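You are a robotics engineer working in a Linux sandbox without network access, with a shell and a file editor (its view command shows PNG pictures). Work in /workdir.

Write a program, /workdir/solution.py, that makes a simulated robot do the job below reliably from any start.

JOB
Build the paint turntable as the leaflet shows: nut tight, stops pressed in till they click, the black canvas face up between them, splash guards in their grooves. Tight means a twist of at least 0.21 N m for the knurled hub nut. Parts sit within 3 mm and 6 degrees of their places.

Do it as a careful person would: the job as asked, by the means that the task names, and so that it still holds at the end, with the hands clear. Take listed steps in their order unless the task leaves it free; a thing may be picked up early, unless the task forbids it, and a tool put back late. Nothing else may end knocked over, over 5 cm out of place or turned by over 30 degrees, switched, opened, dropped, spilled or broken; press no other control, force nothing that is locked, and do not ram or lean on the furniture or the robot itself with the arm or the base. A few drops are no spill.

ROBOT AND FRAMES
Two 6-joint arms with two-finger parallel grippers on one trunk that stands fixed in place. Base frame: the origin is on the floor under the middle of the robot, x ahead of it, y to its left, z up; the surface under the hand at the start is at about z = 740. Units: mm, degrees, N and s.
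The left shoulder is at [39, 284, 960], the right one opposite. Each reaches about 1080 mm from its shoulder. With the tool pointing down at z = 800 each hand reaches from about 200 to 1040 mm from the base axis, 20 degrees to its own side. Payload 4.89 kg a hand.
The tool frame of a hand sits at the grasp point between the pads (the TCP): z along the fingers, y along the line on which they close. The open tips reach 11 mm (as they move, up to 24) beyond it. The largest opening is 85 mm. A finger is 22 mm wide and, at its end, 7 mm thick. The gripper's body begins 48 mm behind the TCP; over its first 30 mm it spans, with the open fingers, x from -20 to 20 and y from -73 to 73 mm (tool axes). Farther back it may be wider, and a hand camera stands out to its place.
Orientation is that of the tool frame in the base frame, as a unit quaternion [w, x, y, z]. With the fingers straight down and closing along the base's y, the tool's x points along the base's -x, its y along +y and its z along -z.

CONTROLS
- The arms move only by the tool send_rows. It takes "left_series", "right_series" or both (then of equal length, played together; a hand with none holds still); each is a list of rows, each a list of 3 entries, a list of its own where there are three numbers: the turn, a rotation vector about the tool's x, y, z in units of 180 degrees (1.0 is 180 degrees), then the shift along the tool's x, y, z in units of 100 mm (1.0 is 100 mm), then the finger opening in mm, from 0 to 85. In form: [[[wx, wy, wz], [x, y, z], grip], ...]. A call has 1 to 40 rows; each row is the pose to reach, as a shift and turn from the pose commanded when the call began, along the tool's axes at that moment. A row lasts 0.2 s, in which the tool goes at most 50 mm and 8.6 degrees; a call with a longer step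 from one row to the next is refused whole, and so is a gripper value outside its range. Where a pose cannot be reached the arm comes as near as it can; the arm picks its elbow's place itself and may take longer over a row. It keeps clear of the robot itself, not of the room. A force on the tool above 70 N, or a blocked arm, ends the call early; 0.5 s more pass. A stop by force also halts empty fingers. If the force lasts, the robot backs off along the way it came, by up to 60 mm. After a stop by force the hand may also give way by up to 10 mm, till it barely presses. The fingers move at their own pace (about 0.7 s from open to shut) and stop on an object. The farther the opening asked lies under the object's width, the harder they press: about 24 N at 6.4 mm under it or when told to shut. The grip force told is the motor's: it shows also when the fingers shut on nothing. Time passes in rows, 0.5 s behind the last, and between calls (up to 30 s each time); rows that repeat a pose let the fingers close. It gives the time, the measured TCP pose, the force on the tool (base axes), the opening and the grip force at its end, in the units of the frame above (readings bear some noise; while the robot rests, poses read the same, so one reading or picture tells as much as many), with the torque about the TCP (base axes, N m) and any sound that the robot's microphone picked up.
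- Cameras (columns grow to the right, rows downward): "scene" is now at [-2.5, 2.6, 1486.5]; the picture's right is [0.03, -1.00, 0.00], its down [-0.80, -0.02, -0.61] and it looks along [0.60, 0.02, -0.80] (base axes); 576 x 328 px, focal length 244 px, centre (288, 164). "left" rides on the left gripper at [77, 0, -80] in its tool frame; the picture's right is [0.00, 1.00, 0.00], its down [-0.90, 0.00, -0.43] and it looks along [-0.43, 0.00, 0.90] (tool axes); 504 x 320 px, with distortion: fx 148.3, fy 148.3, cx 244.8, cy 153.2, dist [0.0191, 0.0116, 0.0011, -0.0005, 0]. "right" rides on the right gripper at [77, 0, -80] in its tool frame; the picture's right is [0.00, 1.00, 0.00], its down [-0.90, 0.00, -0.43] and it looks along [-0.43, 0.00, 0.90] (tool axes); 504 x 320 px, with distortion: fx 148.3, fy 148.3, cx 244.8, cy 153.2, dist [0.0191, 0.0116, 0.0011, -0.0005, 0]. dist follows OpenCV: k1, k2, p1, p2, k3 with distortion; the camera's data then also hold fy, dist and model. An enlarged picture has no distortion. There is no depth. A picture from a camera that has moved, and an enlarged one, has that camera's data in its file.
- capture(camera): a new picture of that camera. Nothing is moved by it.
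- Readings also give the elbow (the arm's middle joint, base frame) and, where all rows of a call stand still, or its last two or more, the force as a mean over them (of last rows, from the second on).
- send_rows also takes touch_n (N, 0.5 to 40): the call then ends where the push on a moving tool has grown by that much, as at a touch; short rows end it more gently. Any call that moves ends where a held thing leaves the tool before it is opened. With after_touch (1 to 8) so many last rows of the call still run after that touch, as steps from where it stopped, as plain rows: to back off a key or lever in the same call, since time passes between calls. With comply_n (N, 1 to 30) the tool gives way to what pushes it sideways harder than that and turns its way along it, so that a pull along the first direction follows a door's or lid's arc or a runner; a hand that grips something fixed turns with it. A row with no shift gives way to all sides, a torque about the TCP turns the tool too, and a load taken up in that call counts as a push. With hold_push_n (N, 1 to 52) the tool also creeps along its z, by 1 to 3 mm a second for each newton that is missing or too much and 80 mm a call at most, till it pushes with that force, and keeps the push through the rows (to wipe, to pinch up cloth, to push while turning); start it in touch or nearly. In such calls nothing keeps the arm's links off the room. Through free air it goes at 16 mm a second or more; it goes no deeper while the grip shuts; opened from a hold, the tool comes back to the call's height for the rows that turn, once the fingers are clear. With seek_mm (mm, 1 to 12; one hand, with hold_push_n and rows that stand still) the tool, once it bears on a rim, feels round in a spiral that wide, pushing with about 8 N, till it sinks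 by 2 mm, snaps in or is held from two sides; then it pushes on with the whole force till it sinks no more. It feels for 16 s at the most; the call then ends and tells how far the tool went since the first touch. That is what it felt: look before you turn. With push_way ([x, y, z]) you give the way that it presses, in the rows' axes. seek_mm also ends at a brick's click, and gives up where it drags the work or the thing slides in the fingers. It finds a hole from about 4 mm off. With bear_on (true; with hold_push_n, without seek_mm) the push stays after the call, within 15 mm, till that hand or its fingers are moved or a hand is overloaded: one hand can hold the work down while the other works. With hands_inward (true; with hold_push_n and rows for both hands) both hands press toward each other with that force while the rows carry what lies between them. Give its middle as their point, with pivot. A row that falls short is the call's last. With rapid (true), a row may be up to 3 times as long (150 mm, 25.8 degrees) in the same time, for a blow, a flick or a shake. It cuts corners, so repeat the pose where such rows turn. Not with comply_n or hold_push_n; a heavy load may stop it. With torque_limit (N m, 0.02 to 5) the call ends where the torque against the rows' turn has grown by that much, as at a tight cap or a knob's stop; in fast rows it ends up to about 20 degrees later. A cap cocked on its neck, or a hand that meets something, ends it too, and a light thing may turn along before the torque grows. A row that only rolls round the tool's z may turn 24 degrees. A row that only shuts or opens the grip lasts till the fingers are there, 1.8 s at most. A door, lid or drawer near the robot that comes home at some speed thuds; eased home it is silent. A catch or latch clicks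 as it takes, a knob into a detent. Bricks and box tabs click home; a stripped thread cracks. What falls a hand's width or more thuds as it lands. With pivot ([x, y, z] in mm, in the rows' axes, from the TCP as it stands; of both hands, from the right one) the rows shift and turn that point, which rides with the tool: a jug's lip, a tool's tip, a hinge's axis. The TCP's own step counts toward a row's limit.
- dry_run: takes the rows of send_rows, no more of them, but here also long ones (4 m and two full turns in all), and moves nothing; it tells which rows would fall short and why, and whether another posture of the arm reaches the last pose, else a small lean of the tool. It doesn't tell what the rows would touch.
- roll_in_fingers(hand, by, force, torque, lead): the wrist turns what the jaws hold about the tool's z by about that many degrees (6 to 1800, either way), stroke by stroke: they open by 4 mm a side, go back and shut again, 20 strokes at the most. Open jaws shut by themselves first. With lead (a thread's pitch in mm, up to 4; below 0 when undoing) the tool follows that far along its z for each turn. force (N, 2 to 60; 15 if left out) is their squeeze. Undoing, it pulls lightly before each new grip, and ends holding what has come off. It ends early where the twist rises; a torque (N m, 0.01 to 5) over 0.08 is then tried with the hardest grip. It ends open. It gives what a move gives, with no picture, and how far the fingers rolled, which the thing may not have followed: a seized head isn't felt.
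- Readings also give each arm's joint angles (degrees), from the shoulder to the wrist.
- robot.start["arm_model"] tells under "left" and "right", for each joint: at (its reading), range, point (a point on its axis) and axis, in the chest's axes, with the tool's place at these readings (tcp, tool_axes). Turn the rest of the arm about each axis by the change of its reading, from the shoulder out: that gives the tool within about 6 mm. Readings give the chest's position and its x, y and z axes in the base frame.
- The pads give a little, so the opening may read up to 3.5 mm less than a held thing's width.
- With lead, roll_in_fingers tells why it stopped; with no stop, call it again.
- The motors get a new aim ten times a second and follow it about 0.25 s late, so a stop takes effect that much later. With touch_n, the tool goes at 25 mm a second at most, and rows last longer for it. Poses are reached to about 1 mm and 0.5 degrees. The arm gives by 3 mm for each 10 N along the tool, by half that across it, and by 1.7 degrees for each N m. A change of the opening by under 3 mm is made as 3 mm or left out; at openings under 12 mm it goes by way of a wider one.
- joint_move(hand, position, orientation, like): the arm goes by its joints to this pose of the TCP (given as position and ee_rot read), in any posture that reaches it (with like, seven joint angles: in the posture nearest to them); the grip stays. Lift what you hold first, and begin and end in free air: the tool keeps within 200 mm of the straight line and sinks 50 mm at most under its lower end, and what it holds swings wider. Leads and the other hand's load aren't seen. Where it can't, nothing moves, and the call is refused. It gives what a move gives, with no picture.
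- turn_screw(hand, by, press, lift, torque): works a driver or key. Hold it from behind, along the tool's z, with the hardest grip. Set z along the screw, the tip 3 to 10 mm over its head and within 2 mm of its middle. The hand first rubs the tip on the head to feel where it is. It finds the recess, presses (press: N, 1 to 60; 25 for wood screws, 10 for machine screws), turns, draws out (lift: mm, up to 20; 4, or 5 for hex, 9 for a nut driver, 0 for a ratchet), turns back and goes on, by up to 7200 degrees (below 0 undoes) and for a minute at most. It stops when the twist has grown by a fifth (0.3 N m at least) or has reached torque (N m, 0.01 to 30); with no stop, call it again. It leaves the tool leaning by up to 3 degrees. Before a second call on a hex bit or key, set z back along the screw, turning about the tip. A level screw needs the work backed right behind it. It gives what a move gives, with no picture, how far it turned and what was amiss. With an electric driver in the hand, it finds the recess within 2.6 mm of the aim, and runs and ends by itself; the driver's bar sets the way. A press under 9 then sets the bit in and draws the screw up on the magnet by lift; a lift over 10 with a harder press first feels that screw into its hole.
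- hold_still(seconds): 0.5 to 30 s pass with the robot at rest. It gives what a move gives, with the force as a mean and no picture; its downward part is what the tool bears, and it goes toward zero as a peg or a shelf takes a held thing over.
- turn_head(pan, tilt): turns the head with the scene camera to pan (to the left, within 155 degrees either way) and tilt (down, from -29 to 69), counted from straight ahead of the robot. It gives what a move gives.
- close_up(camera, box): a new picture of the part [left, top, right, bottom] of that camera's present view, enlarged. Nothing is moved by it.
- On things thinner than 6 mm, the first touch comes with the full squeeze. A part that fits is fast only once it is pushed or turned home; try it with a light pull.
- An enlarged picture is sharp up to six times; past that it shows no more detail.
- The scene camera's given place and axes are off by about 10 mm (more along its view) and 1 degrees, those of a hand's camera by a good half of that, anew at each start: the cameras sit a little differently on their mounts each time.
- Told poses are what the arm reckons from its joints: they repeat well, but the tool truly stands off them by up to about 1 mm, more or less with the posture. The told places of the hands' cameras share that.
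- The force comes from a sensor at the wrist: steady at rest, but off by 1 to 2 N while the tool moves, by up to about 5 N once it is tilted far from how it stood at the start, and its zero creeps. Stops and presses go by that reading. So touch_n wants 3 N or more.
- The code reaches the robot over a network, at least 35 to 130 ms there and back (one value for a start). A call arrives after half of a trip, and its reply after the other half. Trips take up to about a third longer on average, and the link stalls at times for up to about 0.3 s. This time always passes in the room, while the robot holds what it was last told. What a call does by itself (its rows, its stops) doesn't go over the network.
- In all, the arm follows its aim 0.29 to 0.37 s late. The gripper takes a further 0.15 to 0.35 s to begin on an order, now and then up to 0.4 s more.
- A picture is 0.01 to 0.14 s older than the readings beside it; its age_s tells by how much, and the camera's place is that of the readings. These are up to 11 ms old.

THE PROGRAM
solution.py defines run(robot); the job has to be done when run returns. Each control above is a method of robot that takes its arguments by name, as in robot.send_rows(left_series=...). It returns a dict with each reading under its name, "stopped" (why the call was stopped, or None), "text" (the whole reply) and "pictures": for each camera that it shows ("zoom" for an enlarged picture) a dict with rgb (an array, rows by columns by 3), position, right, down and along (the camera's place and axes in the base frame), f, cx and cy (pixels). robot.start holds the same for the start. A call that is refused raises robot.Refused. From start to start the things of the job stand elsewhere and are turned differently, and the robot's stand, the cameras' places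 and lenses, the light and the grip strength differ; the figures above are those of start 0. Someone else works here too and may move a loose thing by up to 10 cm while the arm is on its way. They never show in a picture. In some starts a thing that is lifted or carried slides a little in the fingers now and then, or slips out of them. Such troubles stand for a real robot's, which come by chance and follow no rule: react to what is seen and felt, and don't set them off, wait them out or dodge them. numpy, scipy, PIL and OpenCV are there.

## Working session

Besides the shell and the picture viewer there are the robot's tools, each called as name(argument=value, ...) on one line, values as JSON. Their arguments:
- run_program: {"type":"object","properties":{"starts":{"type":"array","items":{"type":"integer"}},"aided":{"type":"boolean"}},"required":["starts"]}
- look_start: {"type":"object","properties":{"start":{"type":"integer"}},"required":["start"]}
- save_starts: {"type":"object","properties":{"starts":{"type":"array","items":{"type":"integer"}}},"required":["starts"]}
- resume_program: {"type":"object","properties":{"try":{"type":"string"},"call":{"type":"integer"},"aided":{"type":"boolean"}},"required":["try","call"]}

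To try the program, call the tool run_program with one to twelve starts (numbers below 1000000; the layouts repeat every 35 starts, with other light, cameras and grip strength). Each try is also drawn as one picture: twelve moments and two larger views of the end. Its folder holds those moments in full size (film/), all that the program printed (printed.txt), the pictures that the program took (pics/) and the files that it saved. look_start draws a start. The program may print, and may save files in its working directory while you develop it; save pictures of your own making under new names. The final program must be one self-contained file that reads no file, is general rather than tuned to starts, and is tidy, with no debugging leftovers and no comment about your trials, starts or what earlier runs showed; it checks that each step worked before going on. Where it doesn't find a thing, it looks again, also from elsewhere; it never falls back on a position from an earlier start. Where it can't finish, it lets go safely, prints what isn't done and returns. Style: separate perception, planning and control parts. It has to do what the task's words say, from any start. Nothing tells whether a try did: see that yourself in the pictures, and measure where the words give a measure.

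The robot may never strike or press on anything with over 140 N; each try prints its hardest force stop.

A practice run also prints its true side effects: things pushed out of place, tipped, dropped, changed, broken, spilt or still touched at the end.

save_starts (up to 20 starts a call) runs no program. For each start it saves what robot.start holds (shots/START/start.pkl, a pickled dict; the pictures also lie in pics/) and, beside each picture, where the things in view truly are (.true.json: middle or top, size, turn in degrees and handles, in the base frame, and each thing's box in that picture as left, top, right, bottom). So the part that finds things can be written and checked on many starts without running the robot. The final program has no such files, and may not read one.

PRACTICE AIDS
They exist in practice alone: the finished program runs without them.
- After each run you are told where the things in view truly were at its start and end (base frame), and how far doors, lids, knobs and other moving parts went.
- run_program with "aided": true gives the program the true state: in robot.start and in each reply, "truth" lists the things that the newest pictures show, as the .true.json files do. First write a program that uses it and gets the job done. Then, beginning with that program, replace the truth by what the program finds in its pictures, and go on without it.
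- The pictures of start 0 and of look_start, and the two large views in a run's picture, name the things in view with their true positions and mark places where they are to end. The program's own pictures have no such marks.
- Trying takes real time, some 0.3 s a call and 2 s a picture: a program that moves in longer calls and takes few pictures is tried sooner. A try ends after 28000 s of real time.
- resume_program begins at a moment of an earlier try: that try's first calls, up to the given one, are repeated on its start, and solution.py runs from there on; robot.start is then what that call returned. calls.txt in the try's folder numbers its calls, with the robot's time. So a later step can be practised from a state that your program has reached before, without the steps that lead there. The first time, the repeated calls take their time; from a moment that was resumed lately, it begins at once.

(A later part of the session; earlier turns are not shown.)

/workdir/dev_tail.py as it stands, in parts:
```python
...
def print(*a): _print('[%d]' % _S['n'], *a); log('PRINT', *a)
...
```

View /workdir/runs/037_start24/film.png

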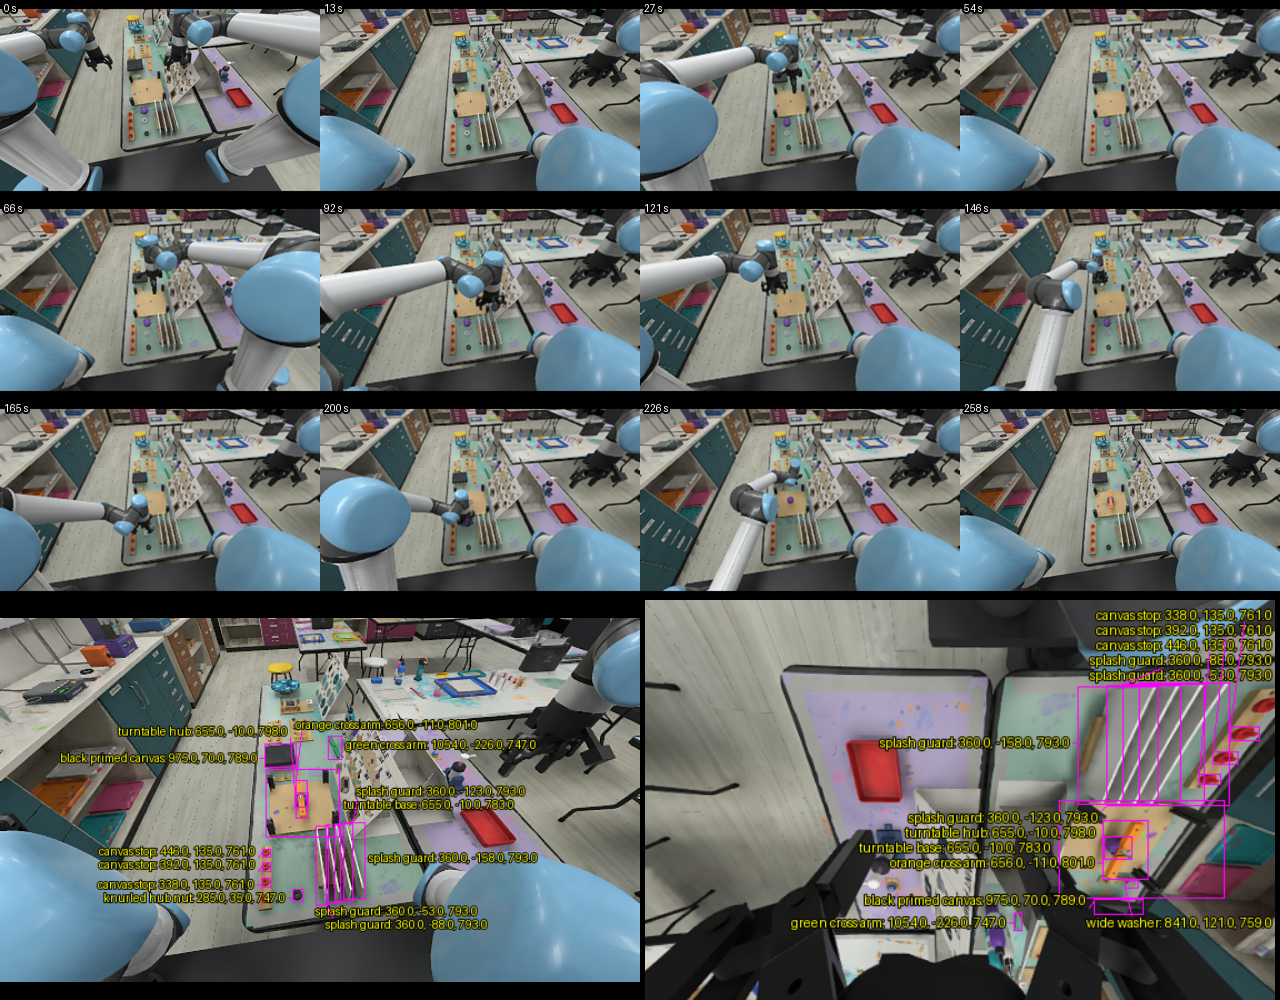

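```bash
cd /workdir; ls runs/037_start24/pics | grep png; cat dev.py | head -70; ls shots
```

```text
000_left.png
000_right.png
000_scene.png
008_scene.png
009_zoom.png
012_zoom.png
015_zoom.png
017_zoom.png
020_zoom.png
022_zoom.png
025_zoom.png
030_zoom.png
033_zoom.png
035_zoom.png
038_zoom.png
040_zoom.png
045_zoom.png
048_zoom.png
051_zoom.png
054_zoom.png
057_zoom.png
063_zoom.png
065_zoom.png
073_zoom.png
076_zoom.png
082_zoom.png
084_zoom.png
092_zoom.png
094_zoom.png
101_zoom.png
103_zoom.png
109_zoom.png
112_zoom.png
118_zoom.png
120_zoom.png
125_zoom.png
import glob,json,os,sys,time
exec(''.join(open('src/'+f).read() for f in sorted(os.listdir('src')) if f[0] in 'abcdef'))
np.set_printoptions(precision=2,suppress=True,linewidth=160)
def pic(p):
    d=json.load(open(p[:-4]+'.json')); d['rgb']=cv2.imread(p)[:,:,::-1].copy(); return d
CAM=Pose((77,0,-80),np.c_[[0,1,0],[-.9037,0,-.4282],[-.4282,0,.9037]])
def hand_view(p,w=85,corr=Pose()):
    v=View(pic(p),corr); tool=v.told@CAM.inv(); v.tool=tool; v.blockers=[s.placed(tool) for s in gripper_blockers(w)]; return v
def draw(view,items,scale=2):
    im=cv2.resize((view.rgb[:,:,::-1]*255).astype('u1'),None,fx=scale,fy=scale,interpolation=cv2.INTER_CUBIC)
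    for shape,pose,*o in items:
        m=Match(view,shape,pose,o[0] if o else [],1.5)
        for p,off,w in zip(view.project(pose(m.points)),m.offsets,m.weights):
            good=w>.5 and abs(off)<1.2
            cv2.circle(im,tuple(int(round((c+.5)*scale*4-2)) for c in p),4,(0,255,255) if good else (255,0,255),-1,cv2.LINE_AA,2)
    return im
def sheet(ims,cols,out='v/a.png',scale=1):
    h=max(i.shape[0] for i in ims); w=max(i.shape[1] for i in ims); M=np.zeros((-(-len(ims)//cols)*h,cols*w,3),'u1')
    for k,i in enumerate(ims): M[k//cols*h:k//cols*h+i.shape[0],k%cols*w:k%cols*w+i.shape[1]]=i
    cv2.imwrite(out,cv2.resize(M,None,fx=scale,fy=scale,interpolation=cv2.INTER_AREA))
from truth_list import truth
def T(s,name): return [t for t in truth(s%35) if name in t['name']]
def survey_pics(s): return sorted(glob.glob(f'runs/021_start{s}/pics/*.png'))[-17:]
STARTS=[0,1,5,8,9,12,15,17,45]
def run_state(run,k=1):
    d=json.load(open(f'runs/{run}/state_{k:02d}.json')); return d
def mount_of(run,side,k=1): return Pose(*run_state(run,k)['hands'][side]['mount'])
def log_pics(run):
    """call number -> picture path"""
    calls=[int(l.split()[0]) for l in open(f'runs/{run}/calls.txt') if 'close_up' in l]
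    return dict(zip(calls,sorted(glob.glob(f'runs/{run}/pics/*zoom.png'),key=lambda p:int(os.path.basename(p).split('_')[0]))))
0
1
10
11
12
13
14
15
16
17
18
19
2
3
5
6
7
8
9
```

```bash
cd /workdir && python3 - <<'EOF'
import cv2,numpy as np
ims=[cv2.imread(f'runs/037_start24/pics/{n:03d}_zoom.png') for n in (9,48,51,54,57,25)]
h=max(i.shape[0] for i in ims); w=max(i.shape[1] for i in ims); M=np.zeros((3*h,2*w,3),'u1')
for k,i in enumerate(ims): M[k//2*h:k//2*h+i.shape[0],k%2*w:k%2*w+i.shape[1]]=i
cv2.imwrite('v/a.png',M); print(M.shape)
EOF
```

```text
(984, 1152, 3)
```

View /workdir/v/a.png

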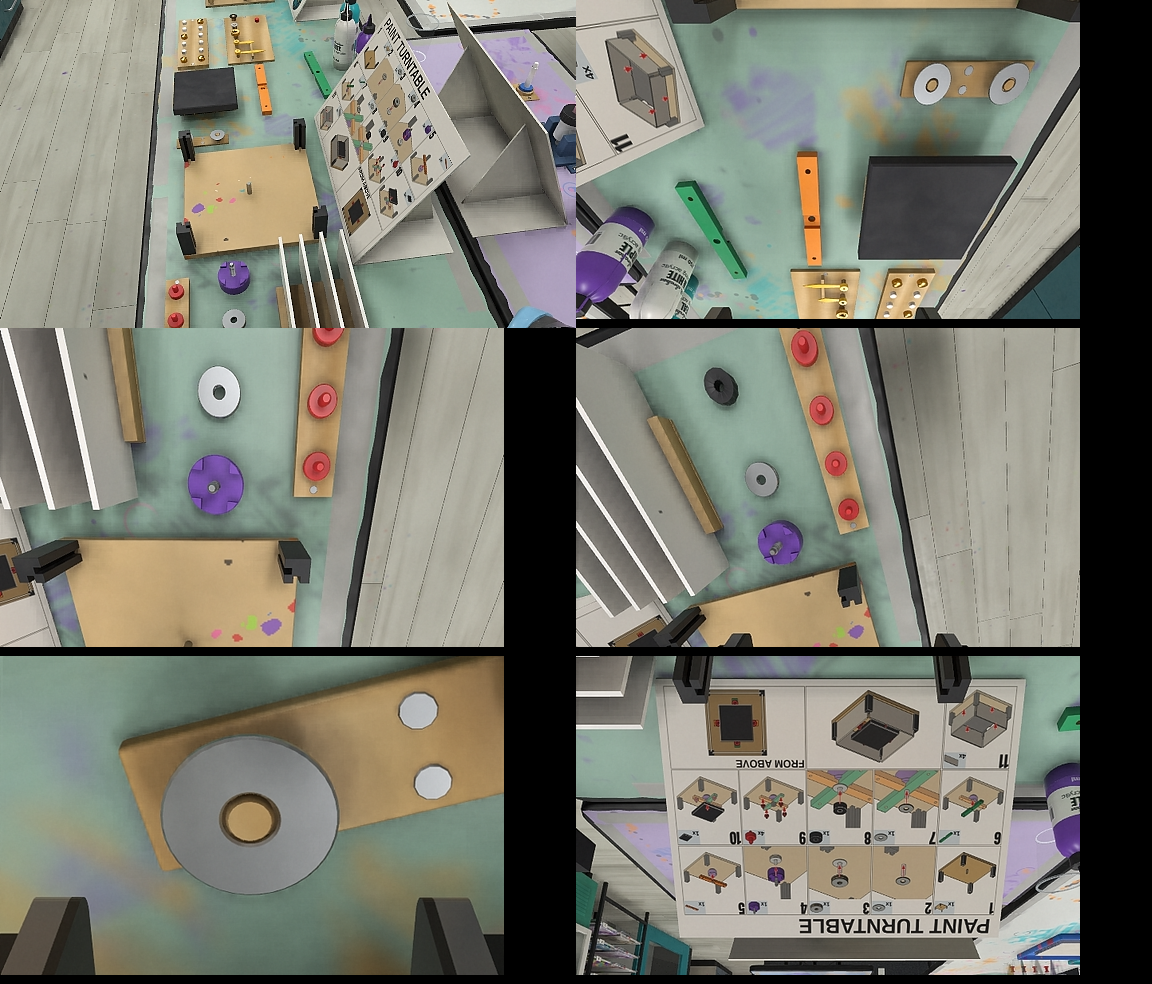

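save_starts(starts=[20,21,22,24,25,26,27])

```text
shots/20: start.pkl, pics/000_scene.true.json, pics/000_right.true.json, pics/000_left.true.json
shots/21: start.pkl, pics/000_scene.true.json, pics/000_right.true.json, pics/000_left.true.json
shots/22: start.pkl, pics/000_scene.true.json, pics/000_right.true.json, pics/000_left.true.json
shots/24: start.pkl, pics/000_scene.true.json, pics/000_right.true.json, pics/000_left.true.json
shots/25: start.pkl, pics/000_scene.true.json, pics/000_right.true.json, pics/000_left.true.json
shots/26: start.pkl, pics/000_scene.true.json, pics/000_right.true.json, pics/000_left.true.json
shots/27: start.pkl, pics/000_scene.true.json, pics/000_right.true.json, pics/000_left.true.json
```

```bash
cd /workdir; ls; cat fake.py; cat t7.py; cat truth_list.py
```

```text
cal.pkl
dev.py
dev_tail.py
dv.py
e1.py
e2.py
e3.py
e4.py
e5.py
e6.py
ed.py
exp_lib.py
f0.txt
f1.txt
f2.txt
f3.txt
fake.py
fuzz.py
fuzz2.py
fuzz3.py
fuzz4.py
fz1.txt
lg.sh
lib0.py
meas.py
mk.py
mk_exp.sh
mont.py
pics
reach_lib.py
reach_test.py
reach_test2.py
runs
shots
sol_036.py
solution.py
src
src_026
src_027
src_028
src_030
src_032
src_033
src_034
src_036
start0
t1.py
t10.py
t11.py
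t12.py
t13.py
t14.py
t15.py
t16.py
t17.py
t18.py
t19.py
t2.py
t20.py
t21.py
t22.py
t23.py
t24.py
t25.py
t26.py
t27.py
t28.py
t29.py
t3.py
t30.py
t31.py
t32.py
t33.py
t34.py
t35.py
t36.py
t37.py
t38.py
t39.py
t4.py
t40.py
t41.py
t42.py
t43.py
t44.py
t45.py
t46.py
t47.py
t48.py
t49.py
t5.py
t50.py
t51.py
t52.py
t53.py
t54.py
t55.py
t56.py
t57.py
t6.py
t7.py
t8.py
t9.py
truth_list.py
v
x_drop.py
x_drop2.py
x_exp2.py
x_exp3.py
x_light.py
"""kinematic stand-in: fake.py layouts..."""
exec(open('t7.py').read().split("\nif __name__")[0])
import traceback; WATCH=os.environ.get("WATCH")
class Fake:
    class Refused(Exception): pass
    def __init__(s):
        s.q={k:solve_joints(k,PARKED[k]) for k in OTHER}; s.w={k:85. for k in OTHER}; s.t=0; s.n=0; s.job=None; s.worst=(99,)
        s.start=dict(s.read(),pictures={k:dict(f=148,cx=245,cy=153,rgb=np.zeros((320,504,3))) for k in OTHER})
    def read(s):
        d=dict(left_torque=[0,0,0],right_torque=[0,0,0],stopped=None,text='snap snap',time_s=s.t)
        for k in OTHER:
            p=tool_pose(k,s.q[k]); x,y,z,w=Rotation.from_matrix(p.R).as_quat()
            d.update({k+'_position':p.p,k+'_ee_rot':[w,x,y,z],k+'_force':[0,0,0],k+'_gripper_width':s.w[k],k+'_grasp_force':24,k+'_joint angles':np.insert(s.q[k],2,0)})
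        return d
    def send_rows(s,touch_n=None,**a):
        s.n+=1
        for key,rows in a.items():
            k=key[:-7]; P=tool_pose(k,s.q[k]); last=P; assert 0<len(rows)<=40
            for w,x,g in rows:
                p=P@Pose(np.array(x)*100,rot(np.array(w)*180)); d=last.gap(p); assert d[0]<=50 and d[1]<=8.6,d; last=p
                q=solve_joints(k,p,near_roll=s.q[k][5])
                if q is None or np.any(q<JOINT_LOW-4) or np.any(q>JOINT_HIGH+4) or np.abs(q-s.q[k]).max()>25: print('  JOINTS',k,q,s.q[k]); assert q is not None
                s.q[k]=q
            h=s.job.rig.hands[k]; s.w[k]=max(g,s.w[k]) if h.load else g
        s.t+=.2*len(rows)+.7
        return s.read()
    def hold_still(s,**a): s.t+=.7; return s.read()
    def roll_in_fingers(s,**a): return dict(s.read(),stopped='torque asked',**{'fingers rolled':2200})
_seize=Hand.seize
def seize(h,thing,g):
    j=h.jaws
    def jaws(o): j(o); h.link.robot.w[h.side]=g.width; h.link.readings[h.side+'_gripper_width']=g.width
    h.jaws=jaws; r=_seize(h,thing,g); del h.jaws; return r
Hand.seize=seize
Lookout.sight=lambda s,hand,thing,*a,**k: thing.pose
Lookout.held_part=lambda s,h: h.load.pose
def _hg(s,hand):
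    guard, tool, watcher = hand.load, hand.pose, s.rig.other(hand); rim=guard.pose(GUARD.edges[::5,:3]); t0=s.link.robot.t
    s.rig.move_to_see(watcher, poses_before_face(rim.mean(axis=0), guard.pose.R[:, 1], watcher.pose), rim, [guard])
    sp=s.rig.space(watcher); sp.solid_list=s.bench.solids([guard])+hand.blockers(); d=rim.mean(axis=0)-watcher.pose(HAND_CAMERA.p)
    if WATCH: print('   watch',watcher.side,'seen %.2f square %.2f dist %.0f t %.0f'%(sp.seen_share(watcher.pose,rim,watcher.grip),abs(unit(d)@guard.pose.R[:,1]),np.linalg.norm(d),s.link.robot.t-t0))
    s.rig.park(watcher)
    return guard.pose
Lookout.held_guard=_hg
_feel=Hand.feel
Hand.feel=lambda h,p,f,step=4.: _feel(h,p,f,step) or (1. if f==3. and step==2. else 0.)
def press(r,tools,push): r.play_both({k:[t.raised(d) for d in (15,0,35)] for k,t in tools.items()}); r.link.clicks+=2
Rig.press_both=press
def make(s):
    R=Fake(); j=Job(R); R.job=j; b=bench_of(s); j.bench.__dict__.update(b.__dict__); return R,j
if __name__=='__main__':
  for s in [int(a) for a in sys.argv[1:]]:
    R,j=make(s); out=[]; c00=time.process_time()
    for name,f in j.steps()[1:]:
        t0,c0=R.t,time.process_time()
        try: j.perform(name,f)
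        except Exception as e: print(s,name,repr(e),traceback.format_exc()[-1500:]); break
        out.append('%.0f+%.0f'%(R.t-t0,time.process_time()-c0))
    j.withdraw(); print(s,' '.join(out),'| total %.0f+%.0f'%(R.t,time.process_time()-c00),flush=True)
exec(open('dev.py').read()); exec(''.join(open('src/'+f).read() for f in sorted(os.listdir('src')) if f[0] in 'ghij'))
LEAF={0:(707,-256,0),1:(710,-256,0),5:(655,-250,1.8),8:(754,-245,-4),9:(702,-250,-1.5),12:(698,-250,.4),15:(735,-250,-2.7),17:(748,-248,0),10:(707,-250,0),3:(676,-247,.8)}
def bench_of(s):
    b=Bench(); t=T(s,'primed')[0]['centre']; ox,oy=t[0]-1025,t[1]-20
    def th(shape,x,y,z,yaw=0): b.things.append(Thing(shape,upright(x,y,z,yaw))); return b.things[-1]
    t=T(s,'turntable base')[0]; b.base=Thing(BASE,upright(*t['centre'][:2],740,wrap(t['yaw'],90)))
    x,y,a=LEAF.get(s,(707,-252,0)); b.leaflet=Thing(LEAFLET,upright(x+ox,y+oy,740,a))
    for y in (71,-1): th(WASHER,891+ox,y+oy,758)
    for x in (496,442,388,334): th(STOP,x+ox,85+oy,754)
    for y in (-103,-138,-173,-208): th(GUARD,410+ox,y+oy,746)
    th(CANVAS,1025+ox,20+oy,780)
    for sh,n in ((BEARING,'bearing'),(HUB,'turntable hub'),(NUT,'nut'),(ORANGE_BAR,'orange'),(GREEN_BAR,'green')):
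        t=T(s,n)[0]; th(sh,*t['centre'][:2],740,t['yaw'])
    b.add_holders(); return b
def space(b,side,without=()):
    o='left' if side=='right' else 'right'
    return Space(side,b.obstacles(without),arm_balls(o,solve_joints(o,PARKED[o]),85))
class Car:
  def __init__(s,b): s.b=b
  def plans(s,thing,seat): return grasp_plans([space(s.b,x,[thing]) for x in ('left','right')],thing,seat)
  def mount(s,thing,seat):
    b=s.b; P=s.plans(thing,seat)
    if not P: print('  !!',thing.shape.name,'NO PLAN',end=''); thing.pose=seat.places()[0]; thing.parent=seat.parent; return
    c,side,g,place=P[0]; sp=space(b,side,[thing]); tool=thing.pose@g.tool; out=way_out(sp,thing,g); body=hand_balls(g.width,thing.shape,g.lifted.inv())
    above=place.raised(seat.entry+12)@g.lifted
    try:
        r0=space(b,sp.side).route(solve_joints(sp.side,PARKED[sp.side]),tool.shifted(thing.pose.R@g.back),hand_balls(g.wide))
        r1=sp.route(sp.joints(out[-1]),above,body,g.lifted.R[2]); n='%d/%d'%(len(r0),len(r1))
    except Setback as e: n='!!'+str(e)
    lean=math.degrees(math.acos(min(1,-tool.R[2,2])))
    if side=='right' or c>4 or n[0]=='!' or out[0].gap(out[1])[0] or lean>1: print(' | %s %s c%.1f l%d %s%s'%(thing.shape.name[:3],sp.side[0],c,lean,n,' slide' if out[0].gap(out[1])[0] else ''),end='')
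    if thing.shape is CANVAS: print(' yaw %d->%d cross %d j5 %d %d'%(bearing_of(tool.R[:,2]),bearing_of(above.R[:,2]),wrap(place.yaw,90),sp.joints(tool)[4],sp.joints(above)[4]),end='')
    thing.pose=place; thing.parent=seat.parent
if __name__=='__main__':
  for s in [int(a) for a in sys.argv[1:]] or [0,1,2,3,5,6,7,8,9,10,11,12,13,14,15,16,17,18,19]:
    b=bench_of(s); print(s,end=''); t0=time.time(); j=Job.__new__(Job); j.bench=b; j.carrier=Car(b)
    for f in (j.first_washer,j.bearing,j.hub,j.orange_arm,j.green_arm,j.second_washer,j.nut): f()
    for bar,x in itertools.product(j.bars(),(82,-82)): j.carrier.mount(j.loose(STOP),Seat(bar,turns_at(x,17),7))
    for bar in j.bars():
        pair=[x for x in b.all(STOP) if x.parent is bar]
        plan=lambda: pressing_poses([space(b,x) for x in ('left','right')],[x.pose(24*EZ) for x in pair])
        print(' | press',round(bar.pose.yaw),[round(j.cross_turned(a,plan)[0],1) for a in (0,45,-45)],end='')
    C,hub=j.the(CANVAS),j.the(HUB); seat=Seat(hub,turns_at(0,48,QUARTERS),14)
    cs={a:j.cross_turned(a,lambda:min((p.cost for p in j.carrier.plans(C,seat)),default=math.inf)) for a in range(-45,45,15)}
    print(' |',[round(float(c),1) for c in cs.values()],end=''); a=min(cs,key=cs.get); b.move(hub,hub.pose.turned(a*EZ)); j.carrier.mount(C,seat); b.move(hub,hub.pose.turned(-a*EZ))
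    j.guards()
    print('  %.0fs'%(time.time()-t0),flush=True)
import json,glob,sys,os
def truth(s):
    seen={}
    for c in ('scene','left','right'):
        f=f'shots/{s}/pics/000_{c}.true.json'
        if not os.path.exists(f): continue
        for t in json.load(open(f))['things']:
            seen[(t['name'],tuple(t['centre']))]=t
    return [seen[k] for k in sorted(seen)]
if __name__=='__main__':
  for s in sorted(int(x) for x in os.listdir('shots')):
    T=truth(s); out=[]
    for n,a in (('turntable base','base'),('black primed canvas','canv'),('wide washer','wash'),('canvas stop','stop'),('splash guard','guard'),('orange cross arm','or'),('green cross arm','gr'),('thrust bearing','bear'),('turntable hub','hub'),('knurled hub nut','nut')):
        L=[t for t in T if t['name']==n]
        if not L: out.append(a+' -'); continue
        t=L[-1]; out.append('%s %d,%d%s'%(a,t['centre'][0],t['centre'][1],('@%d'%t['yaw']) if a in('base','or','gr') or (a in('canv','guard') and abs(t['yaw'])!=180) else '')+(' TILT' if t['tilt'] else ''))
    print(s,'|'.join(out), {t['name'] for t in T}-{'turntable base','black primed canvas','wide washer','canvas stop','splash guard','orange cross arm','green cross arm','thrust bearing','turntable hub','knurled hub nut'} or '', min(t['foot_top_z'][0] for t in T))
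```

```bash
cd /workdir; cat src/f_plan.py
```

```text
# ======================================================================================
# Planning: the bench as it is known, free paths, grasps and viewpoints
# ======================================================================================

PARKED = {"left": tool_down((340, 580, 1100)), "right": tool_down((340, -510, 1150))}
OTHER = {"left": "right", "right": "left"}
HAND_CAMERA = Pose((77, 0, -80), rot(-25.35 * EY) @ rot(90 * EZ))
SIDE_COST = {"left": 0.0, "right": 0.5}
LINK_MARGIN, ARM_MARGIN, TRAVEL_MARGIN = 12.0, 10.0, 14.0
ON_SIDE = 60.0  # a thing tilted more than this has to be tipped up before it can be mounted


class Setback(Exception):
    """A step went wrong in a way that is worth another try."""


class NoWay(Setback):
    """An arm cannot get to a pose."""


class Bench:
    """The things found so far, the holders they came in, and the spots of the bare table where some of them lay."""

    def __init__(self):
        self.things, self.holders, self.spots = [], [], []
        self.base = self.leaflet = None

    def all(self, shape):
        return [t for t in self.things if t.shape is shape]

    def solids(self, without=()):
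        things = [t for t in (self.base, self.leaflet, *self.things) if t and t not in without]
        return [s for t in things for s in t.solids()] + self.holders

    def obstacles(self, without=()):
        """The solids, the table, the trunk, and the ground behind the leaflet, which no camera surveys."""
        behind = [slab(216, 156, -150, 6).placed(LEAFLET.solids[0].pose), block((-215, -600, 0), (215, -150, 275)),
                  block((-320, -600, 0), (320, -230, 275))]
        table = block((150, -1500, TABLE_Z - 100), (2000, 1500, TABLE_Z))
        return [table, TRUNK, *(s.placed(self.leaflet.pose) for s in behind), *self.solids(without)]

    def move(self, thing, pose):
        """Puts a thing at a pose, with all that is mounted on it."""
        change = pose @ thing.pose.inv()
        for rider in (t for t in self.things if t.rides_on(thing)):
            rider.pose = (change @ rider.pose).levelled()
        thing.pose = pose

    def gap_under(self, thing, pose):
        """How far a thing at this pose would be from the nearest thing that could bear it."""
        return Solids(self.obstacles([thing])).distances(pose(thing.shape.edges[:, :3])).min()

    def settled(self, thing, pose):
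        """A measured pose laid flat on the top that it nearly lies on, or else just kept out of the table."""
        solids = self.obstacles([thing])
        tops = [s.pose.p[2] + s.half[2] for s, gap in zip(solids, Solids(solids).distances(pose.p[None])) if gap < 3]
        floor = min(tops, key=lambda top: abs(top - pose.p[2]), default=math.inf)
        if abs(floor - pose.p[2]) < 3 and pose.tilt < max(ASKEW, 90 / thing.shape.radius):
            return pose.levelled().at_height(floor)
        return pose.raised(max(0.0, TABLE_Z - pose(thing.shape.edges[:, :3])[:, 2].min()))

    def add_holders(self):
        """Adds what the parts stand in or on, and the corner past the leaflet where the paint is kept."""
        for shape, beyond, half_width, top in ((WASHER, 22, 17, 6), (STOP, 30, 17, 14), (GUARD, 20, 68, 28)):
            places = np.array([t.pose.p for t in self.all(shape)])
            first, last = max(itertools.product(places, places), key=lambda pair: np.linalg.norm(pair[0] - pair[1]))
            row = upright(*(first + last)[:2] / 2, TABLE_Z, bearing_of(last - first))
            self.holders.append(slab(np.linalg.norm(last - first) / 2 + beyond, half_width, 0, top).placed(row))
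        self.spots = [t.pose.p for t in self.things if t.pose.p[2] < TABLE_Z + 1]
        self.holders += [drum(7, -18, 0).placed(t.pose) for t in self.all(WASHER)]
        canvas = self.all(CANVAS)[0].pose
        self.holders += [slab(x, y, -40, 0).placed(canvas) for x, y in ((72, 33), (33, 72))]
        corner = upright(canvas.p[0], self.leaflet.pose.p[1], TABLE_Z)
        self.holders += [block((x, -500, 0), (500, y, 195)).placed(corner) for x, y in ((10, -95), (80, -55))]


def arm_balls(side, q, opening):
    return np.vstack([link_balls(side, q), placed_balls(gripper_balls(opening), tool_pose(side, q))])


def load_balls(shape, pose_in_tool):
    points = np.vstack([thinned(shape.edges, 90)[:, :3], shape.edges[shape.edges[:, 2].argmin(), :3]])
    points = np.vstack([points, *(s.pose(-s.half[2] * EZ) for s in shape.solids)])
    return np.c_[pose_in_tool(points), np.zeros(len(points))]


def hand_balls(opening, shape=None, pose_in_tool=None):
    """Balls in the tool frame that cover the gripper and what it holds."""
    return np.vstack([gripper_balls(opening), *([load_balls(shape, pose_in_tool)] if shape else [])])


class Space:
    """The room that one arm has between solids and the balls of the other arm."""

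    def __init__(self, side, solids, other_arm):
        self.side, self.solid_list, self.solids, self.other_arm = side, solids, Solids(solids), other_arm

    def gaps(self, q, body):
        """How far the arm with this hand keeps from each solid, and from the other arm."""
        links = link_balls(self.side, q) + vec(0, 0, 0, LINK_MARGIN)
        balls = np.vstack([links, placed_balls(body, tool_pose(self.side, q))])
        apart = cdist(balls[:, :3], self.other_arm[:, :3]) - balls[:, 3:] - self.other_arm[:, 3]
        return np.r_[(self.solids.distances(balls[:, :3]) - balls[:, 3]).min(axis=1), apart.min() - ARM_MARGIN]

    def joints(self, tool):
        q = solve_joints(self.side, tool)
        return q if joints_allowed(q) else None

    def cost(self, tool, body, least_gap=-0.4):
        """How cramped a tool pose is; infinite if it is out of reach or touches something."""
        q = self.joints(tool)
        if q is None:
            return math.inf
        gaps = self.gaps(q, body)
        if gaps.min() < least_gap:
            return math.inf
        room = np.r_[q - JOINT_LOW, JOINT_HIGH - q]
        return np.exp(-gaps / 7).sum() + 0.7 * np.exp(-room / 9).sum() + 0.1 * (q[5] / 90) ** 2

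    def line_cost(self, tools, body, least_gap=-0.4):
        """The mean cost along straight moves through some tool poses."""
        costs = [self.cost(tools[0], body, least_gap)]
        for a, b in zip(tools, tools[1:]):
            count = max(1, math.ceil(a.gap(b)[0] / 22))
            for k in range(count):
                if costs[-1] < math.inf:
                    costs.append(self.cost(a.toward(b, (k + 1) / count), body, least_gap))
            if costs[-1] == math.inf or np.abs(self.joints(a) - self.joints(b)).max() > 60:
                return math.inf
        return np.mean(costs)

    def bears(self, shape, pose):
        """Tells whether there is something under all of a thing's foot."""
        return self.solids.distances(pose(shape.edges[shape.edges[:, 2] < 0.5, :3])).min(axis=0).max() < 1.0

    def lets_pass(self, shape, poses, graze=0.3):
        """Tells whether a thing gets through some poses without closing in on a solid by more than a graze."""
        steps = [a.toward(b, t) for a, b in zip(poses, poses[1:]) for t in np.linspace(0, 1, 2 + int(a.gap(b)[0] / 8))]
        gaps = (self.solids.distances(pose(shape.edges[::2, :3])).min(axis=1) for pose in steps)
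        least = np.minimum(next(gaps) - graze, 4.0)
        return all(np.all(gap >= least) for gap in gaps)

    def raised(self, tool, z):
        """Joint angles with the tool as it is turned but at a height, drawn toward the shoulder as reach requires."""
        inward = unit(flat(SHOULDER * MIRROR[self.side] - tool.p))
        options = (self.joints(tool.at_height(max(z, tool.p[2])).shifted(10 * k * inward)) for k in range(25))
        return next((q for q in options if q is not None), None)

    def route(self, start, goal, body, upside=None):
        """Joint angles to pass on the way to a tool pose; upside is the tool's direction that has to stay up."""
        end, here = self.joints(goal), tool_pose(self.side, start)
        if end is None:
            raise NoWay(f"the {self.side} arm does not reach {goal.p.round()}")
        ends = np.minimum(self.gaps(start, body), self.gaps(end, body))
        least_up = None if upside is None else min(here.R[2] @ upside, goal.R[2] @ upside) - 0.15

        def free(a, b, margin):
            count = 1 + math.ceil(np.abs((b - a) * SWING).sum() / 1.2)
            for t in sorted(np.linspace(0, 1, count), key=lambda t: (t * 7.3) % 1):
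                q = a + t * (b - a)
                if np.any(self.gaps(q, body) < np.minimum(margin, ends - 1.0)):
                    return False
                if upside is not None and tool_pose(self.side, q).R[2] @ upside < least_up:
                    return False
            return True

        heights = range(int(min(here.p[2], goal.p[2])) + 30, 1300, 35)
        lifts = [[self.raised(here, z), self.raised(goal, z)] for z in heights]
        for margin in (TRAVEL_MARGIN, TRAVEL_MARGIN / 3):
            for vias in ([], *lifts):
                stations = [start, *vias, end]
                if all(q is not None for q in vias) and all(free(a, b, margin) for a, b in zip(stations, stations[1:])):
                    return stations[1:]
            vias = [*itertools.chain(*lifts), *map(self.joints, poses_between(here, goal))]
            stations = shortest_way([start, end, *(q for q in vias if q is not None and free(q, q, margin))],
                                    functools.partial(free, margin=margin))
            if stations:
                return stations
        raise NoWay(f"no free path for the {self.side} arm to {goal.p.round()}")

    def seen_share(self, tool, points, opening, carried=()):
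        """The share of the points that the hand's camera would see from a tool pose."""
        camera = tool @ HAND_CAMERA
        q = camera.inv()(points)
        inside = (np.abs(q[:, 0]) < 1.4 * q[:, 2]) & (np.abs(q[:, 1]) < 0.9 * q[:, 2])
        own = [s.placed(tool) for s in (*gripper_blockers(opening), *carried)]
        return (inside & unhidden(camera.p, points, [*own, *self.solid_list])).mean()

    def viewpoint(self, tools, points, body, opening, carried=()):
        """Of some tool poses, the earlier ones preferred, a free one that shows the points well."""
        best, best_score = None, -math.inf
        for rank, tool in enumerate(tools):
            score = self.seen_share(tool, points, opening, carried) - 0.3 * rank / len(tools)
            if score > best_score:
                score -= 0.05 * self.cost(tool, body, 8.0)
                if score > best_score:
                    best, best_score = tool, score
        if best is None:
            raise NoWay(f"no free viewpoint for the {self.side} hand")
        return best


def shortest_way(stations, is_free):
    """The joint angles to pass from the first of some stations to the second by free moves; None if there are none."""
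    lengths, cleared = cdist(np.array(stations) * SWING, np.array(stations) * SWING) ** 1.4 + 25, set()
    for _ in range(400):
        following, way = dijkstra(lengths, indices=1, return_predecessors=True)[1], [0]
        if following[0] < 0:
            break
        while way[-1] != 1:
            way.append(following[way[-1]])
        for a, b in sorted(set(zip(way, way[1:])) - cleared):
            if not is_free(stations[a], stations[b]):
                lengths[a, b] = lengths[b, a] = 0
                break
            cleared.add((a, b))
        else:
            return [stations[k] for k in way[1:]]
    return None


def poses_between(start, goal):
    """Poses scattered round and over the straight way between two."""
    chance = np.random.default_rng(0)
    shifts = chance.uniform((-220, -220, 0), (220, 220, 380), (70, 3)) * chance.uniform(0.15, 1, (70, 1))
    return [start.toward(goal, t).shifted(shift) for t, shift in zip(np.linspace(-0.3, 1.3, 70).clip(0, 1), shifts)]


def poses_around(tool):
    """Poses near a tool pose and turned like it, the nearest first."""
    shifts = [vec(x, y, z) for x in range(-30, 151, 30) for y in (0, 40, -40, 75, -75) for z in (0, 35, 70)]
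    ahead = upright(0, 0, 0, bearing_of(-tool.R[:, 0])).R
    return [tool.shifted(ahead @ s) for s in sorted(shifts, key=np.linalg.norm)]


def poses_leant(side, tool, about):
    """A tool pose, and others that lean back toward the shoulder about a point and so take less reach."""
    axis = np.cross(EZ, unit(flat(SHOULDER * MIRROR[side] - tool.p)))
    return [tool.turned(lean * axis, about) for lean in (0, 12, 24)]


def poses_facing(point, distance, yaw=0.0, lean=0.0):
    """Tool poses whose camera looks at a point from about this distance, turn and lean, the closest to these first."""
    options = itertools.product(range(-180, 180, 30), (0, 12, 24, 36), (0, 40, 90))
    poses = []
    for turn, more_lean, farther in sorted(options, key=lambda o: abs(o[0]) / 60 + o[1] / 12 + o[2] / 50):
        tool = tool_down((0, 0, 0), yaw + turn, lean + more_lean)
        camera = point - (distance + farther) * (tool.R @ unit(vec(-0.14, 0, 1)))
        poses.append(tool.shifted(camera - tool(HAND_CAMERA.p)))
    return poses


def poses_before_face(middle, normal, present):
    """Tool poses whose camera looks down on an upright face from either side, those by the present one first."""
    pairs = zip(*(poses_facing(middle, 270, bearing_of(way), 36) for way in (normal, -normal)))
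    tools = [tool for pair in pairs for tool in pair
             if 0.45 < abs(unit(middle - tool(HAND_CAMERA.p)) @ normal) < 0.88]
    return sorted(tools, key=lambda tool: tool.gap(present)[0] > 25)


class Grasp:
    """A way to hold a thing: the tool's pose in the thing's frame as it closes and once it has lifted.

    The hand comes from back, opened to wide. A pinch is taken with the fingertips on the floor.
    """

    def __init__(self, tool, width, wide, back, cost=0.0, lifted=None, is_pinch=False):
        self.tool, self.width, self.wide, self.back, self.cost = tool, width, wide, back, cost
        self.lifted, self.is_pinch = lifted or tool, is_pinch
        self.shut, self.release = width - 8.0 if width > 20 else 0.0, min(wide, width + 11)


def drop_height(shape, place, tool, width):
    """How far over its place a thing is let go, so that the fingertips of this tool pose keep off what bears it."""
    tips = tool([(*c, tip_reach(width)) for c in rectangle(11, width / 2 + 7)])
    foot = place.p[2] if place.tilt < ASKEW else place(shape.edges[:, :3])[:, 2].min()
    return 0.0 if shape is CANVAS else max(0.0, foot + 1 - tips[:, 2].min())


def tips_at(point, tool, width):
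    """The tool so shifted that its fingertips, shut on this width, end at a point."""
    return Pose(point - tool.R[:, 2] * tip_reach(width), tool.R)


def touching(point, tool):
    """The tool so shifted that the lowest part of its shut fingertips lies at a point."""
    corners = np.array([(*c, tip_reach(0)) for c in rectangle(10.5, 6.5)]) @ tool.R.T
    return Pose(point - np.average(corners, axis=0, weights=np.exp(corners[:, 2].min() - corners[:, 2])), tool.R)


def round_grasps(width, tips, leans, rise):
    """Across a round thing, the fingertips this high over its foot."""
    grasps = []
    for yaw, lean, gap in itertools.product(range(0, 360, 15), leans, (13, 7)):
        corner = 11 * abs(math.sin(math.radians(lean)))
        height = tips + corner if tips > 0 else tips
        grasps.append(Grasp(tips_at(height * EZ, tool_down(EZ, yaw, lean), width), width, width + gap, rise * EZ,
                            abs(lean) / 25 + (13 - gap) / 10))
    return grasps


def slanting_grasps(shape, width, reaches):
    """Across a round thing from any direction; reaches are where the fingertips end, aside and past its middle."""
    grasps = []
    for yaw, lean in itertools.product(range(0, 360, 15), range(-135, 136, 15)):
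        tool = tool_down(EZ, yaw, lean)
        grasps += [Grasp(tips_at(shape.middle + tool.R @ vec(aside, 0, past), tool, width), width, width + gap,
                         -45 * tool.R[:, 2], 0.3 + abs(lean) / 40 + (13 - gap) / 10 + abs(aside) / 30 + (4 - past) / 4)
                   for aside, past in reaches for gap in (13, 7)]
    return grasps


def pinches(width):
    """Across a thin, flat disc. Square fingertips ride up over its rim, so they lean and meet it by a corner."""
    grasps = []
    for yaw, lean, ahead in itertools.product(range(0, 360, 15), (15, -15, 28, -28), (9, 12, 7)):
        tips = math.copysign(ahead, lean) * heading(yaw) + (0.2 + 11 * math.sin(math.radians(abs(lean)))) * EZ
        grasps.append(Grasp(tips_at(tips, tool_down(EZ, yaw, lean), width), width, width + 8, 35 * EZ,
                            abs(lean) / 60 + abs(ahead - 9) / 6, is_pinch=True))
    return grasps


def bar_grasps():
    grasps = []
    for yaw, offset, lean, roll in itertools.product((0, 180), (50, 65, 80, -50), (0, 10, 20, 30, 40), (0, 12, -12)):
        tool = tool_down(EZ, yaw, lean).turned(roll * EX)
        tips = (2 + 11 * math.sin(math.radians(lean)) + abs(roll) / 3) * EZ - offset * heading(yaw)
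        cost = lean / 50 + abs(roll) / 8 + abs(offset - 50) / 200
        grasps += [Grasp(tips_at(tips, tool, 24), 24, wide, -45 * tool.R[:, 2], cost + (38 - wide) / 10)
                   for wide in (38, 32)]
    return grasps


def guard_grasps():
    return [Grasp(tips_at(71 * EZ - 17 * heading(yaw), tool_down(EZ, yaw, lean), 5), 5, 22, 50 * EZ, abs(lean) / 15)
            for yaw in (0, 180) for lean in (0, 12, -12)]


def canvas_grasps():
    """From the side near a corner, where the canvas overhangs its block.

    The lower pad meets its rim first and scoops it up, so that it swings level with the pads as it lifts.
    """
    def on_lower_pad(rim, tool, opening):
        return tool.shifted(rim - tool((0, -np.sign(tool.R[2, 1]) * opening / 2, tip_reach(opening) - 26)))

    grasps = []
    for edge, corner, skew, pitch, side in itertools.product(QUARTERS, (50, -50), range(-40, 41, 10),
                                                             (4, 8, 12, 16, 20), (1, -1)):
        rim, yaw = upright(0, 0, 0, edge)((-75, corner - skew / 3, 0)), edge + skew
        grasps.append(Grasp(on_lower_pad(rim, tool_level(EZ, yaw, pitch, side), 40), 18, 52, -52 * heading(yaw),
                            abs(skew) / 80 + pitch / 30, on_lower_pad(rim, tool_level(EZ, yaw, 0, side), 18)))
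    return grasps


GRASPS = {WASHER: round_grasps(34, -5, (0, 8, 16), 45), BEARING: round_grasps(40, 2, (0, 15, -15), 45),
          HUB: round_grasps(56, 6, (0, 15, -15, 30), 68), NUT: round_grasps(32, 2, (0, 15, -15), 45),
          STOP: round_grasps(26, 1.5, (0,), 45), ORANGE_BAR: bar_grasps(), GREEN_BAR: bar_grasps(),
          GUARD: guard_grasps(), CANVAS: canvas_grasps()}
PINCHES, OFF_MIDDLE = pinches(34), [(0, 4), (6, 3), (-6, 3)]
AWKWARD_GRASPS = {WASHER: slanting_grasps(WASHER, 34, [(x, z) for x in (0, 6, -6) for z in (4, 2.5)]) + PINCHES,
                  BEARING: slanting_grasps(BEARING, 40, OFF_MIDDLE), HUB: slanting_grasps(HUB, 56, [(0, 7)]),
                  NUT: slanting_grasps(NUT, 32, OFF_MIDDLE), STOP: slanting_grasps(STOP, 26, OFF_MIDDLE)}
LIFT_FREE = {GUARD: 22.0, STOP: 11.0, WASHER: 4.0}
# where a fingertip is set on a thing to draw it along, and how far it may be drawn
DRAGS = {**{bar: ([(x, 0, BAR_HEIGHT) for x in (92, -92)], (70, 110, 150)) for bar in BARS},
         **{disc: (disc.core[::2], (25, 50, 80)) for disc in DISCS}}


class Seat:
    """Where a thing belongs on its parent.

    The poses are equally good and in the parent's frame; entry is how far above them the thing comes free;
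    marks are points of the parent that the carrying hand's camera has to see to tell where the seat is,
    and turn is by how much that view may correct the parent's turn. A thing that stops less than slack short is in.
    A snug seat has no lead-in, so the way into it is found by feel, and the thing may rub in it.
    A rough seat is only a place to lay a thing down, however it sits in the fingers.
    """

    def __init__(self, parent, poses, entry, marks=None, turn=0.0, slack=3.0, is_snug=False, is_rough=False):
        self.parent, self.poses, self.entry, self.marks, self.turn = parent, poses, entry, marks, turn
        self.slack, self.is_snug, self.is_rough = slack + 3.0 * is_rough, is_snug, is_rough

    def places(self):
        return [self.parent.pose @ p for p in self.poses]

    def nearest(self, pose):
        return min(self.places(), key=lambda p: sum(p.gap(pose)))


def turns_at(x, z, yaws=range(0, 360, 15)):
    return [upright(x, 0, z, yaw) for yaw in yaws]


def table_seat(bench, thing, tilts):
    """Free places on the table for a thing that lies askew, tipped up to some tilts."""
    shape, pose, solids = thing.shape, thing.pose, Solids(bench.solids([thing]))
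    spots = [spot for spot in bench.spots if np.linalg.norm(flat(spot - pose.p)) > 30 or pose.tilt not in tilts]
    spots = [spot for spot in spots if solids.distances(spot[None] + 5 * EZ).min() > shape.radius + 12]
    hinge = unit(np.cross(EZ, pose.R[:, 2]))
    poses = [shape.laid(rot(yaw * EZ) @ rot((tilt - pose.tilt) * hinge) @ pose.R, spot)
             for spot in spots for tilt in tilts for yaw in range(0, 360, 30)]
    return Seat(Thing(shape, Pose()), poses, 6.0, is_rough=True)


def next_seats(bench, thing, seat):
    """Where to take a thing next, the best first: to its seat, to where it is tipped up, or only to more room."""
    tilt = thing.pose.tilt
    if tilt < ON_SIDE:
        yield seat
    if tilt > (ON_SIDE if thing.shape is STOP else ASKEW):
        yield table_seat(bench, thing, [46] if thing.shape is STOP else [t for t in (0, 22, 44) if t < tilt - 2])
    if tilt > ASKEW:
        yield table_seat(bench, thing, [tilt])


def way_out(space, thing, grasp):
    """Tool poses that lift a grasped thing free: straight up, or else sideways first. None if there are none."""
    tool, hold = thing.pose @ grasp.tool, grasp.tool.inv()
    rise = {GUARD: 112.0, HUB: 35.0}.get(thing.shape, 45.0)
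    first = tool.raised(LIFT_FREE.get(thing.shape, 4.0) + 3)
    slides = [d * heading(yaw) for d in (15, 40, 70, 110) for yaw in range(0, 360, 30)]
    for slide in (0 * EX, *slides):
        path = [first, first.shifted(slide), tool.shifted(slide).raised(rise)]
        if (space.lets_pass(thing.shape, [pose @ hold for pose in path])
                and space.line_cost(path, gripper_balls(grasp.width), 0.9) < math.inf):
            return path
    return None


def best_place(space, shape, grasp, places, entry):
    """The cost of the least cramped of some places for a thing in this grasp, and that place."""
    shut, options = gripper_balls(grasp.width), [(math.inf, 0)]
    tools = [place @ grasp.lifted for place in places]
    drops = [drop_height(shape, place, tool, grasp.width) for place, tool in zip(places, tools)]
    rough = [space.cost(tool.raised(drop), shut) if drop < entry + 3 else math.inf for tool, drop in zip(tools, drops)]
    for k in (k for k in np.argsort(rough)[:3] if rough[k] < math.inf):
        tool = tools[k].raised(drops[k])
        options.append((space.line_cost([tool, tools[k].raised(entry + 12)], shut)
                        + 0.5 * space.line_cost([tool, tool.shifted(places[k].R @ grasp.back)],
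                                                gripper_balls(grasp.release)), k))
    cost, k = min(options)
    return cost, places[k]


Plan = collections.namedtuple("Plan", "cost side grasp place")


def grasp_plans(spaces, thing, seat, grasps):
    """Ways to move a thing to its seat with one of the grasps, the best first."""
    options, plans = [], []
    grasps = [g for g in grasps if seat.poses and (thing.pose.R[2] @ g.tool.R[:, 2] < -0.6 or thing.shape is CANVAS)]
    for space, grasp in itertools.product(spaces, grasps):
        cost = space.cost(thing.pose @ grasp.tool, gripper_balls(grasp.wide))
        if cost < math.inf and (thing.shape is not WASHER
                                or space.cost(thing.pose @ grasp.tool, gripper_balls(grasp.width)) < math.inf):
            options.append((cost + SIDE_COST[space.side] + grasp.cost, space, grasp))
    for cost, space, grasp in sorted(options, key=lambda option: option[0]):
        if sum(plan.side == space.side for plan in plans) >= 8:
            continue
        tool = thing.pose @ grasp.tool
        hover = tool.shifted(thing.pose.R @ grasp.back)
        cost += 0.5 * space.line_cost([tool, hover], gripper_balls(grasp.wide))
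        if cost < math.inf:
            place_cost, place = best_place(space, thing.shape, grasp, seat.places(), seat.entry)
            if place_cost < math.inf and way_out(space, thing, grasp):
                cost += 1.5 * (1 - space.seen_share(hover, thing.pose(thing.shape.core), grasp.wide))
                plans.append(Plan(cost + place_cost, space.side, grasp, place))
    return sorted(plans, key=lambda plan: plan.cost)


def drag_plans(spaces, thing):
    """Ways (side, tool, way) to draw a level thing by a fingertip to where it is easily grasped, the best first."""
    def hardship(moved):
        return min(space.cost(moved @ g.tool, gripper_balls(g.wide)) + g.cost for space in spaces for g in grasps)

    shape, pose, shut = thing.shape, thing.pose, gripper_balls(0)
    if pose.tilt > ASKEW or shape not in DRAGS:
        return []
    (spots, lengths), plans = DRAGS[shape], []
    grasps = [g for g in (PINCHES if shape is WASHER else GRASPS[shape])[::2] if g.cost < 1]
    ways = [length * heading(yaw) for length in lengths for yaw in range(0, 360, 30)]
    ways = [(2 * min(hardship(pose.shifted(way)), 9) + np.linalg.norm(way) / lengths[-1], way) for way in ways
            if spaces[0].bears(shape, pose.shifted(way)) and spaces[0].lets_pass(shape, [pose, pose.shifted(way)], 1.5)]
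    for space, spot in itertools.product(spaces, pose(spots)):
        tools = [touching(spot, tool_down(EZ, yaw).turned(lean * heading(axis)))
                 for yaw in range(-120, 121, 60) for axis in range(0, 360, 10) for lean in (10, 20, 30, 38, 45)]
        tools = cheapest(tools, lambda tool: space.cost(tool, shut) + 1 + tool.R[2, 2])[:6]
        plans += [(cost + space.line_cost([tool, tool.shifted(way), tool.shifted(way).raised(35)], shut)
                   + space.cost(tool, shut), space.side, tool, way) for cost, way in ways for tool in tools]
    return [plan[1:] for plan in cheapest(plans, lambda plan: plan[0])]


def cheapest(options, cost):
    """The options that are possible at all, the cheapest first."""
    costs = [cost(option) for option in options]
    return [options[k] for k in np.argsort(costs) if costs[k] < math.inf]


def bar_ends(bars):
    """Frames at the middle of the cross whose x runs out along each half of each bar."""
    return [bar.pose @ upright(0, 0, 0, yaw) for bar in bars for yaw in (0, 180)]


def straddle(end, radius, lean, opening):
    """The tool with a finger on either side of a bar's end, its camera outward."""
    return end @ tips_at(vec(radius, 0, 4 + lean / 30), tool_down(EZ, 180, lean), opening)


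def pressing_poses(spaces, knobs):
    """The cost and, for each side, the tool pose that lays shut fingertips on one of two knobs."""
    best_cost, best_tools, shut = math.inf, None, gripper_balls(0)
    for order in (knobs, knobs[::-1]):
        options = []
        for space, knob, other in zip(spaces, order, order[::-1]):
            tools = [(tips_at(knob, tool_down(EZ, yaw).turned(lean * np.cross(EZ, unit(knob - other))), 0), lean)
                     for yaw in range(-180, 180, 20) for lean in (0, 8, 16)]
            costs = [(space.line_cost([t.raised(6), t.raised(40)], shut) + lean / 10, t) for t, lean in tools]
            options.append([(cost, tool, arm_balls(space.side, space.joints(tool), 0)) for cost, tool in costs
                            if cost < math.inf and space.joints(tool) is not None])
        for a, b in itertools.product(*options):
            if a[0] + b[0] < best_cost:
                apart = (cdist(a[2][:, :3], b[2][:, :3]) - a[2][:, 3:] - b[2][:, 3]).min()
                cost = a[0] + b[0] + 8 * math.exp(-(apart - 35) / 12)
                if apart > 35 and cost < best_cost:
                    best_cost, best_tools = cost, {spaces[0].side: a[1], spaces[1].side: b[1]}
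    return best_cost, best_tools
```

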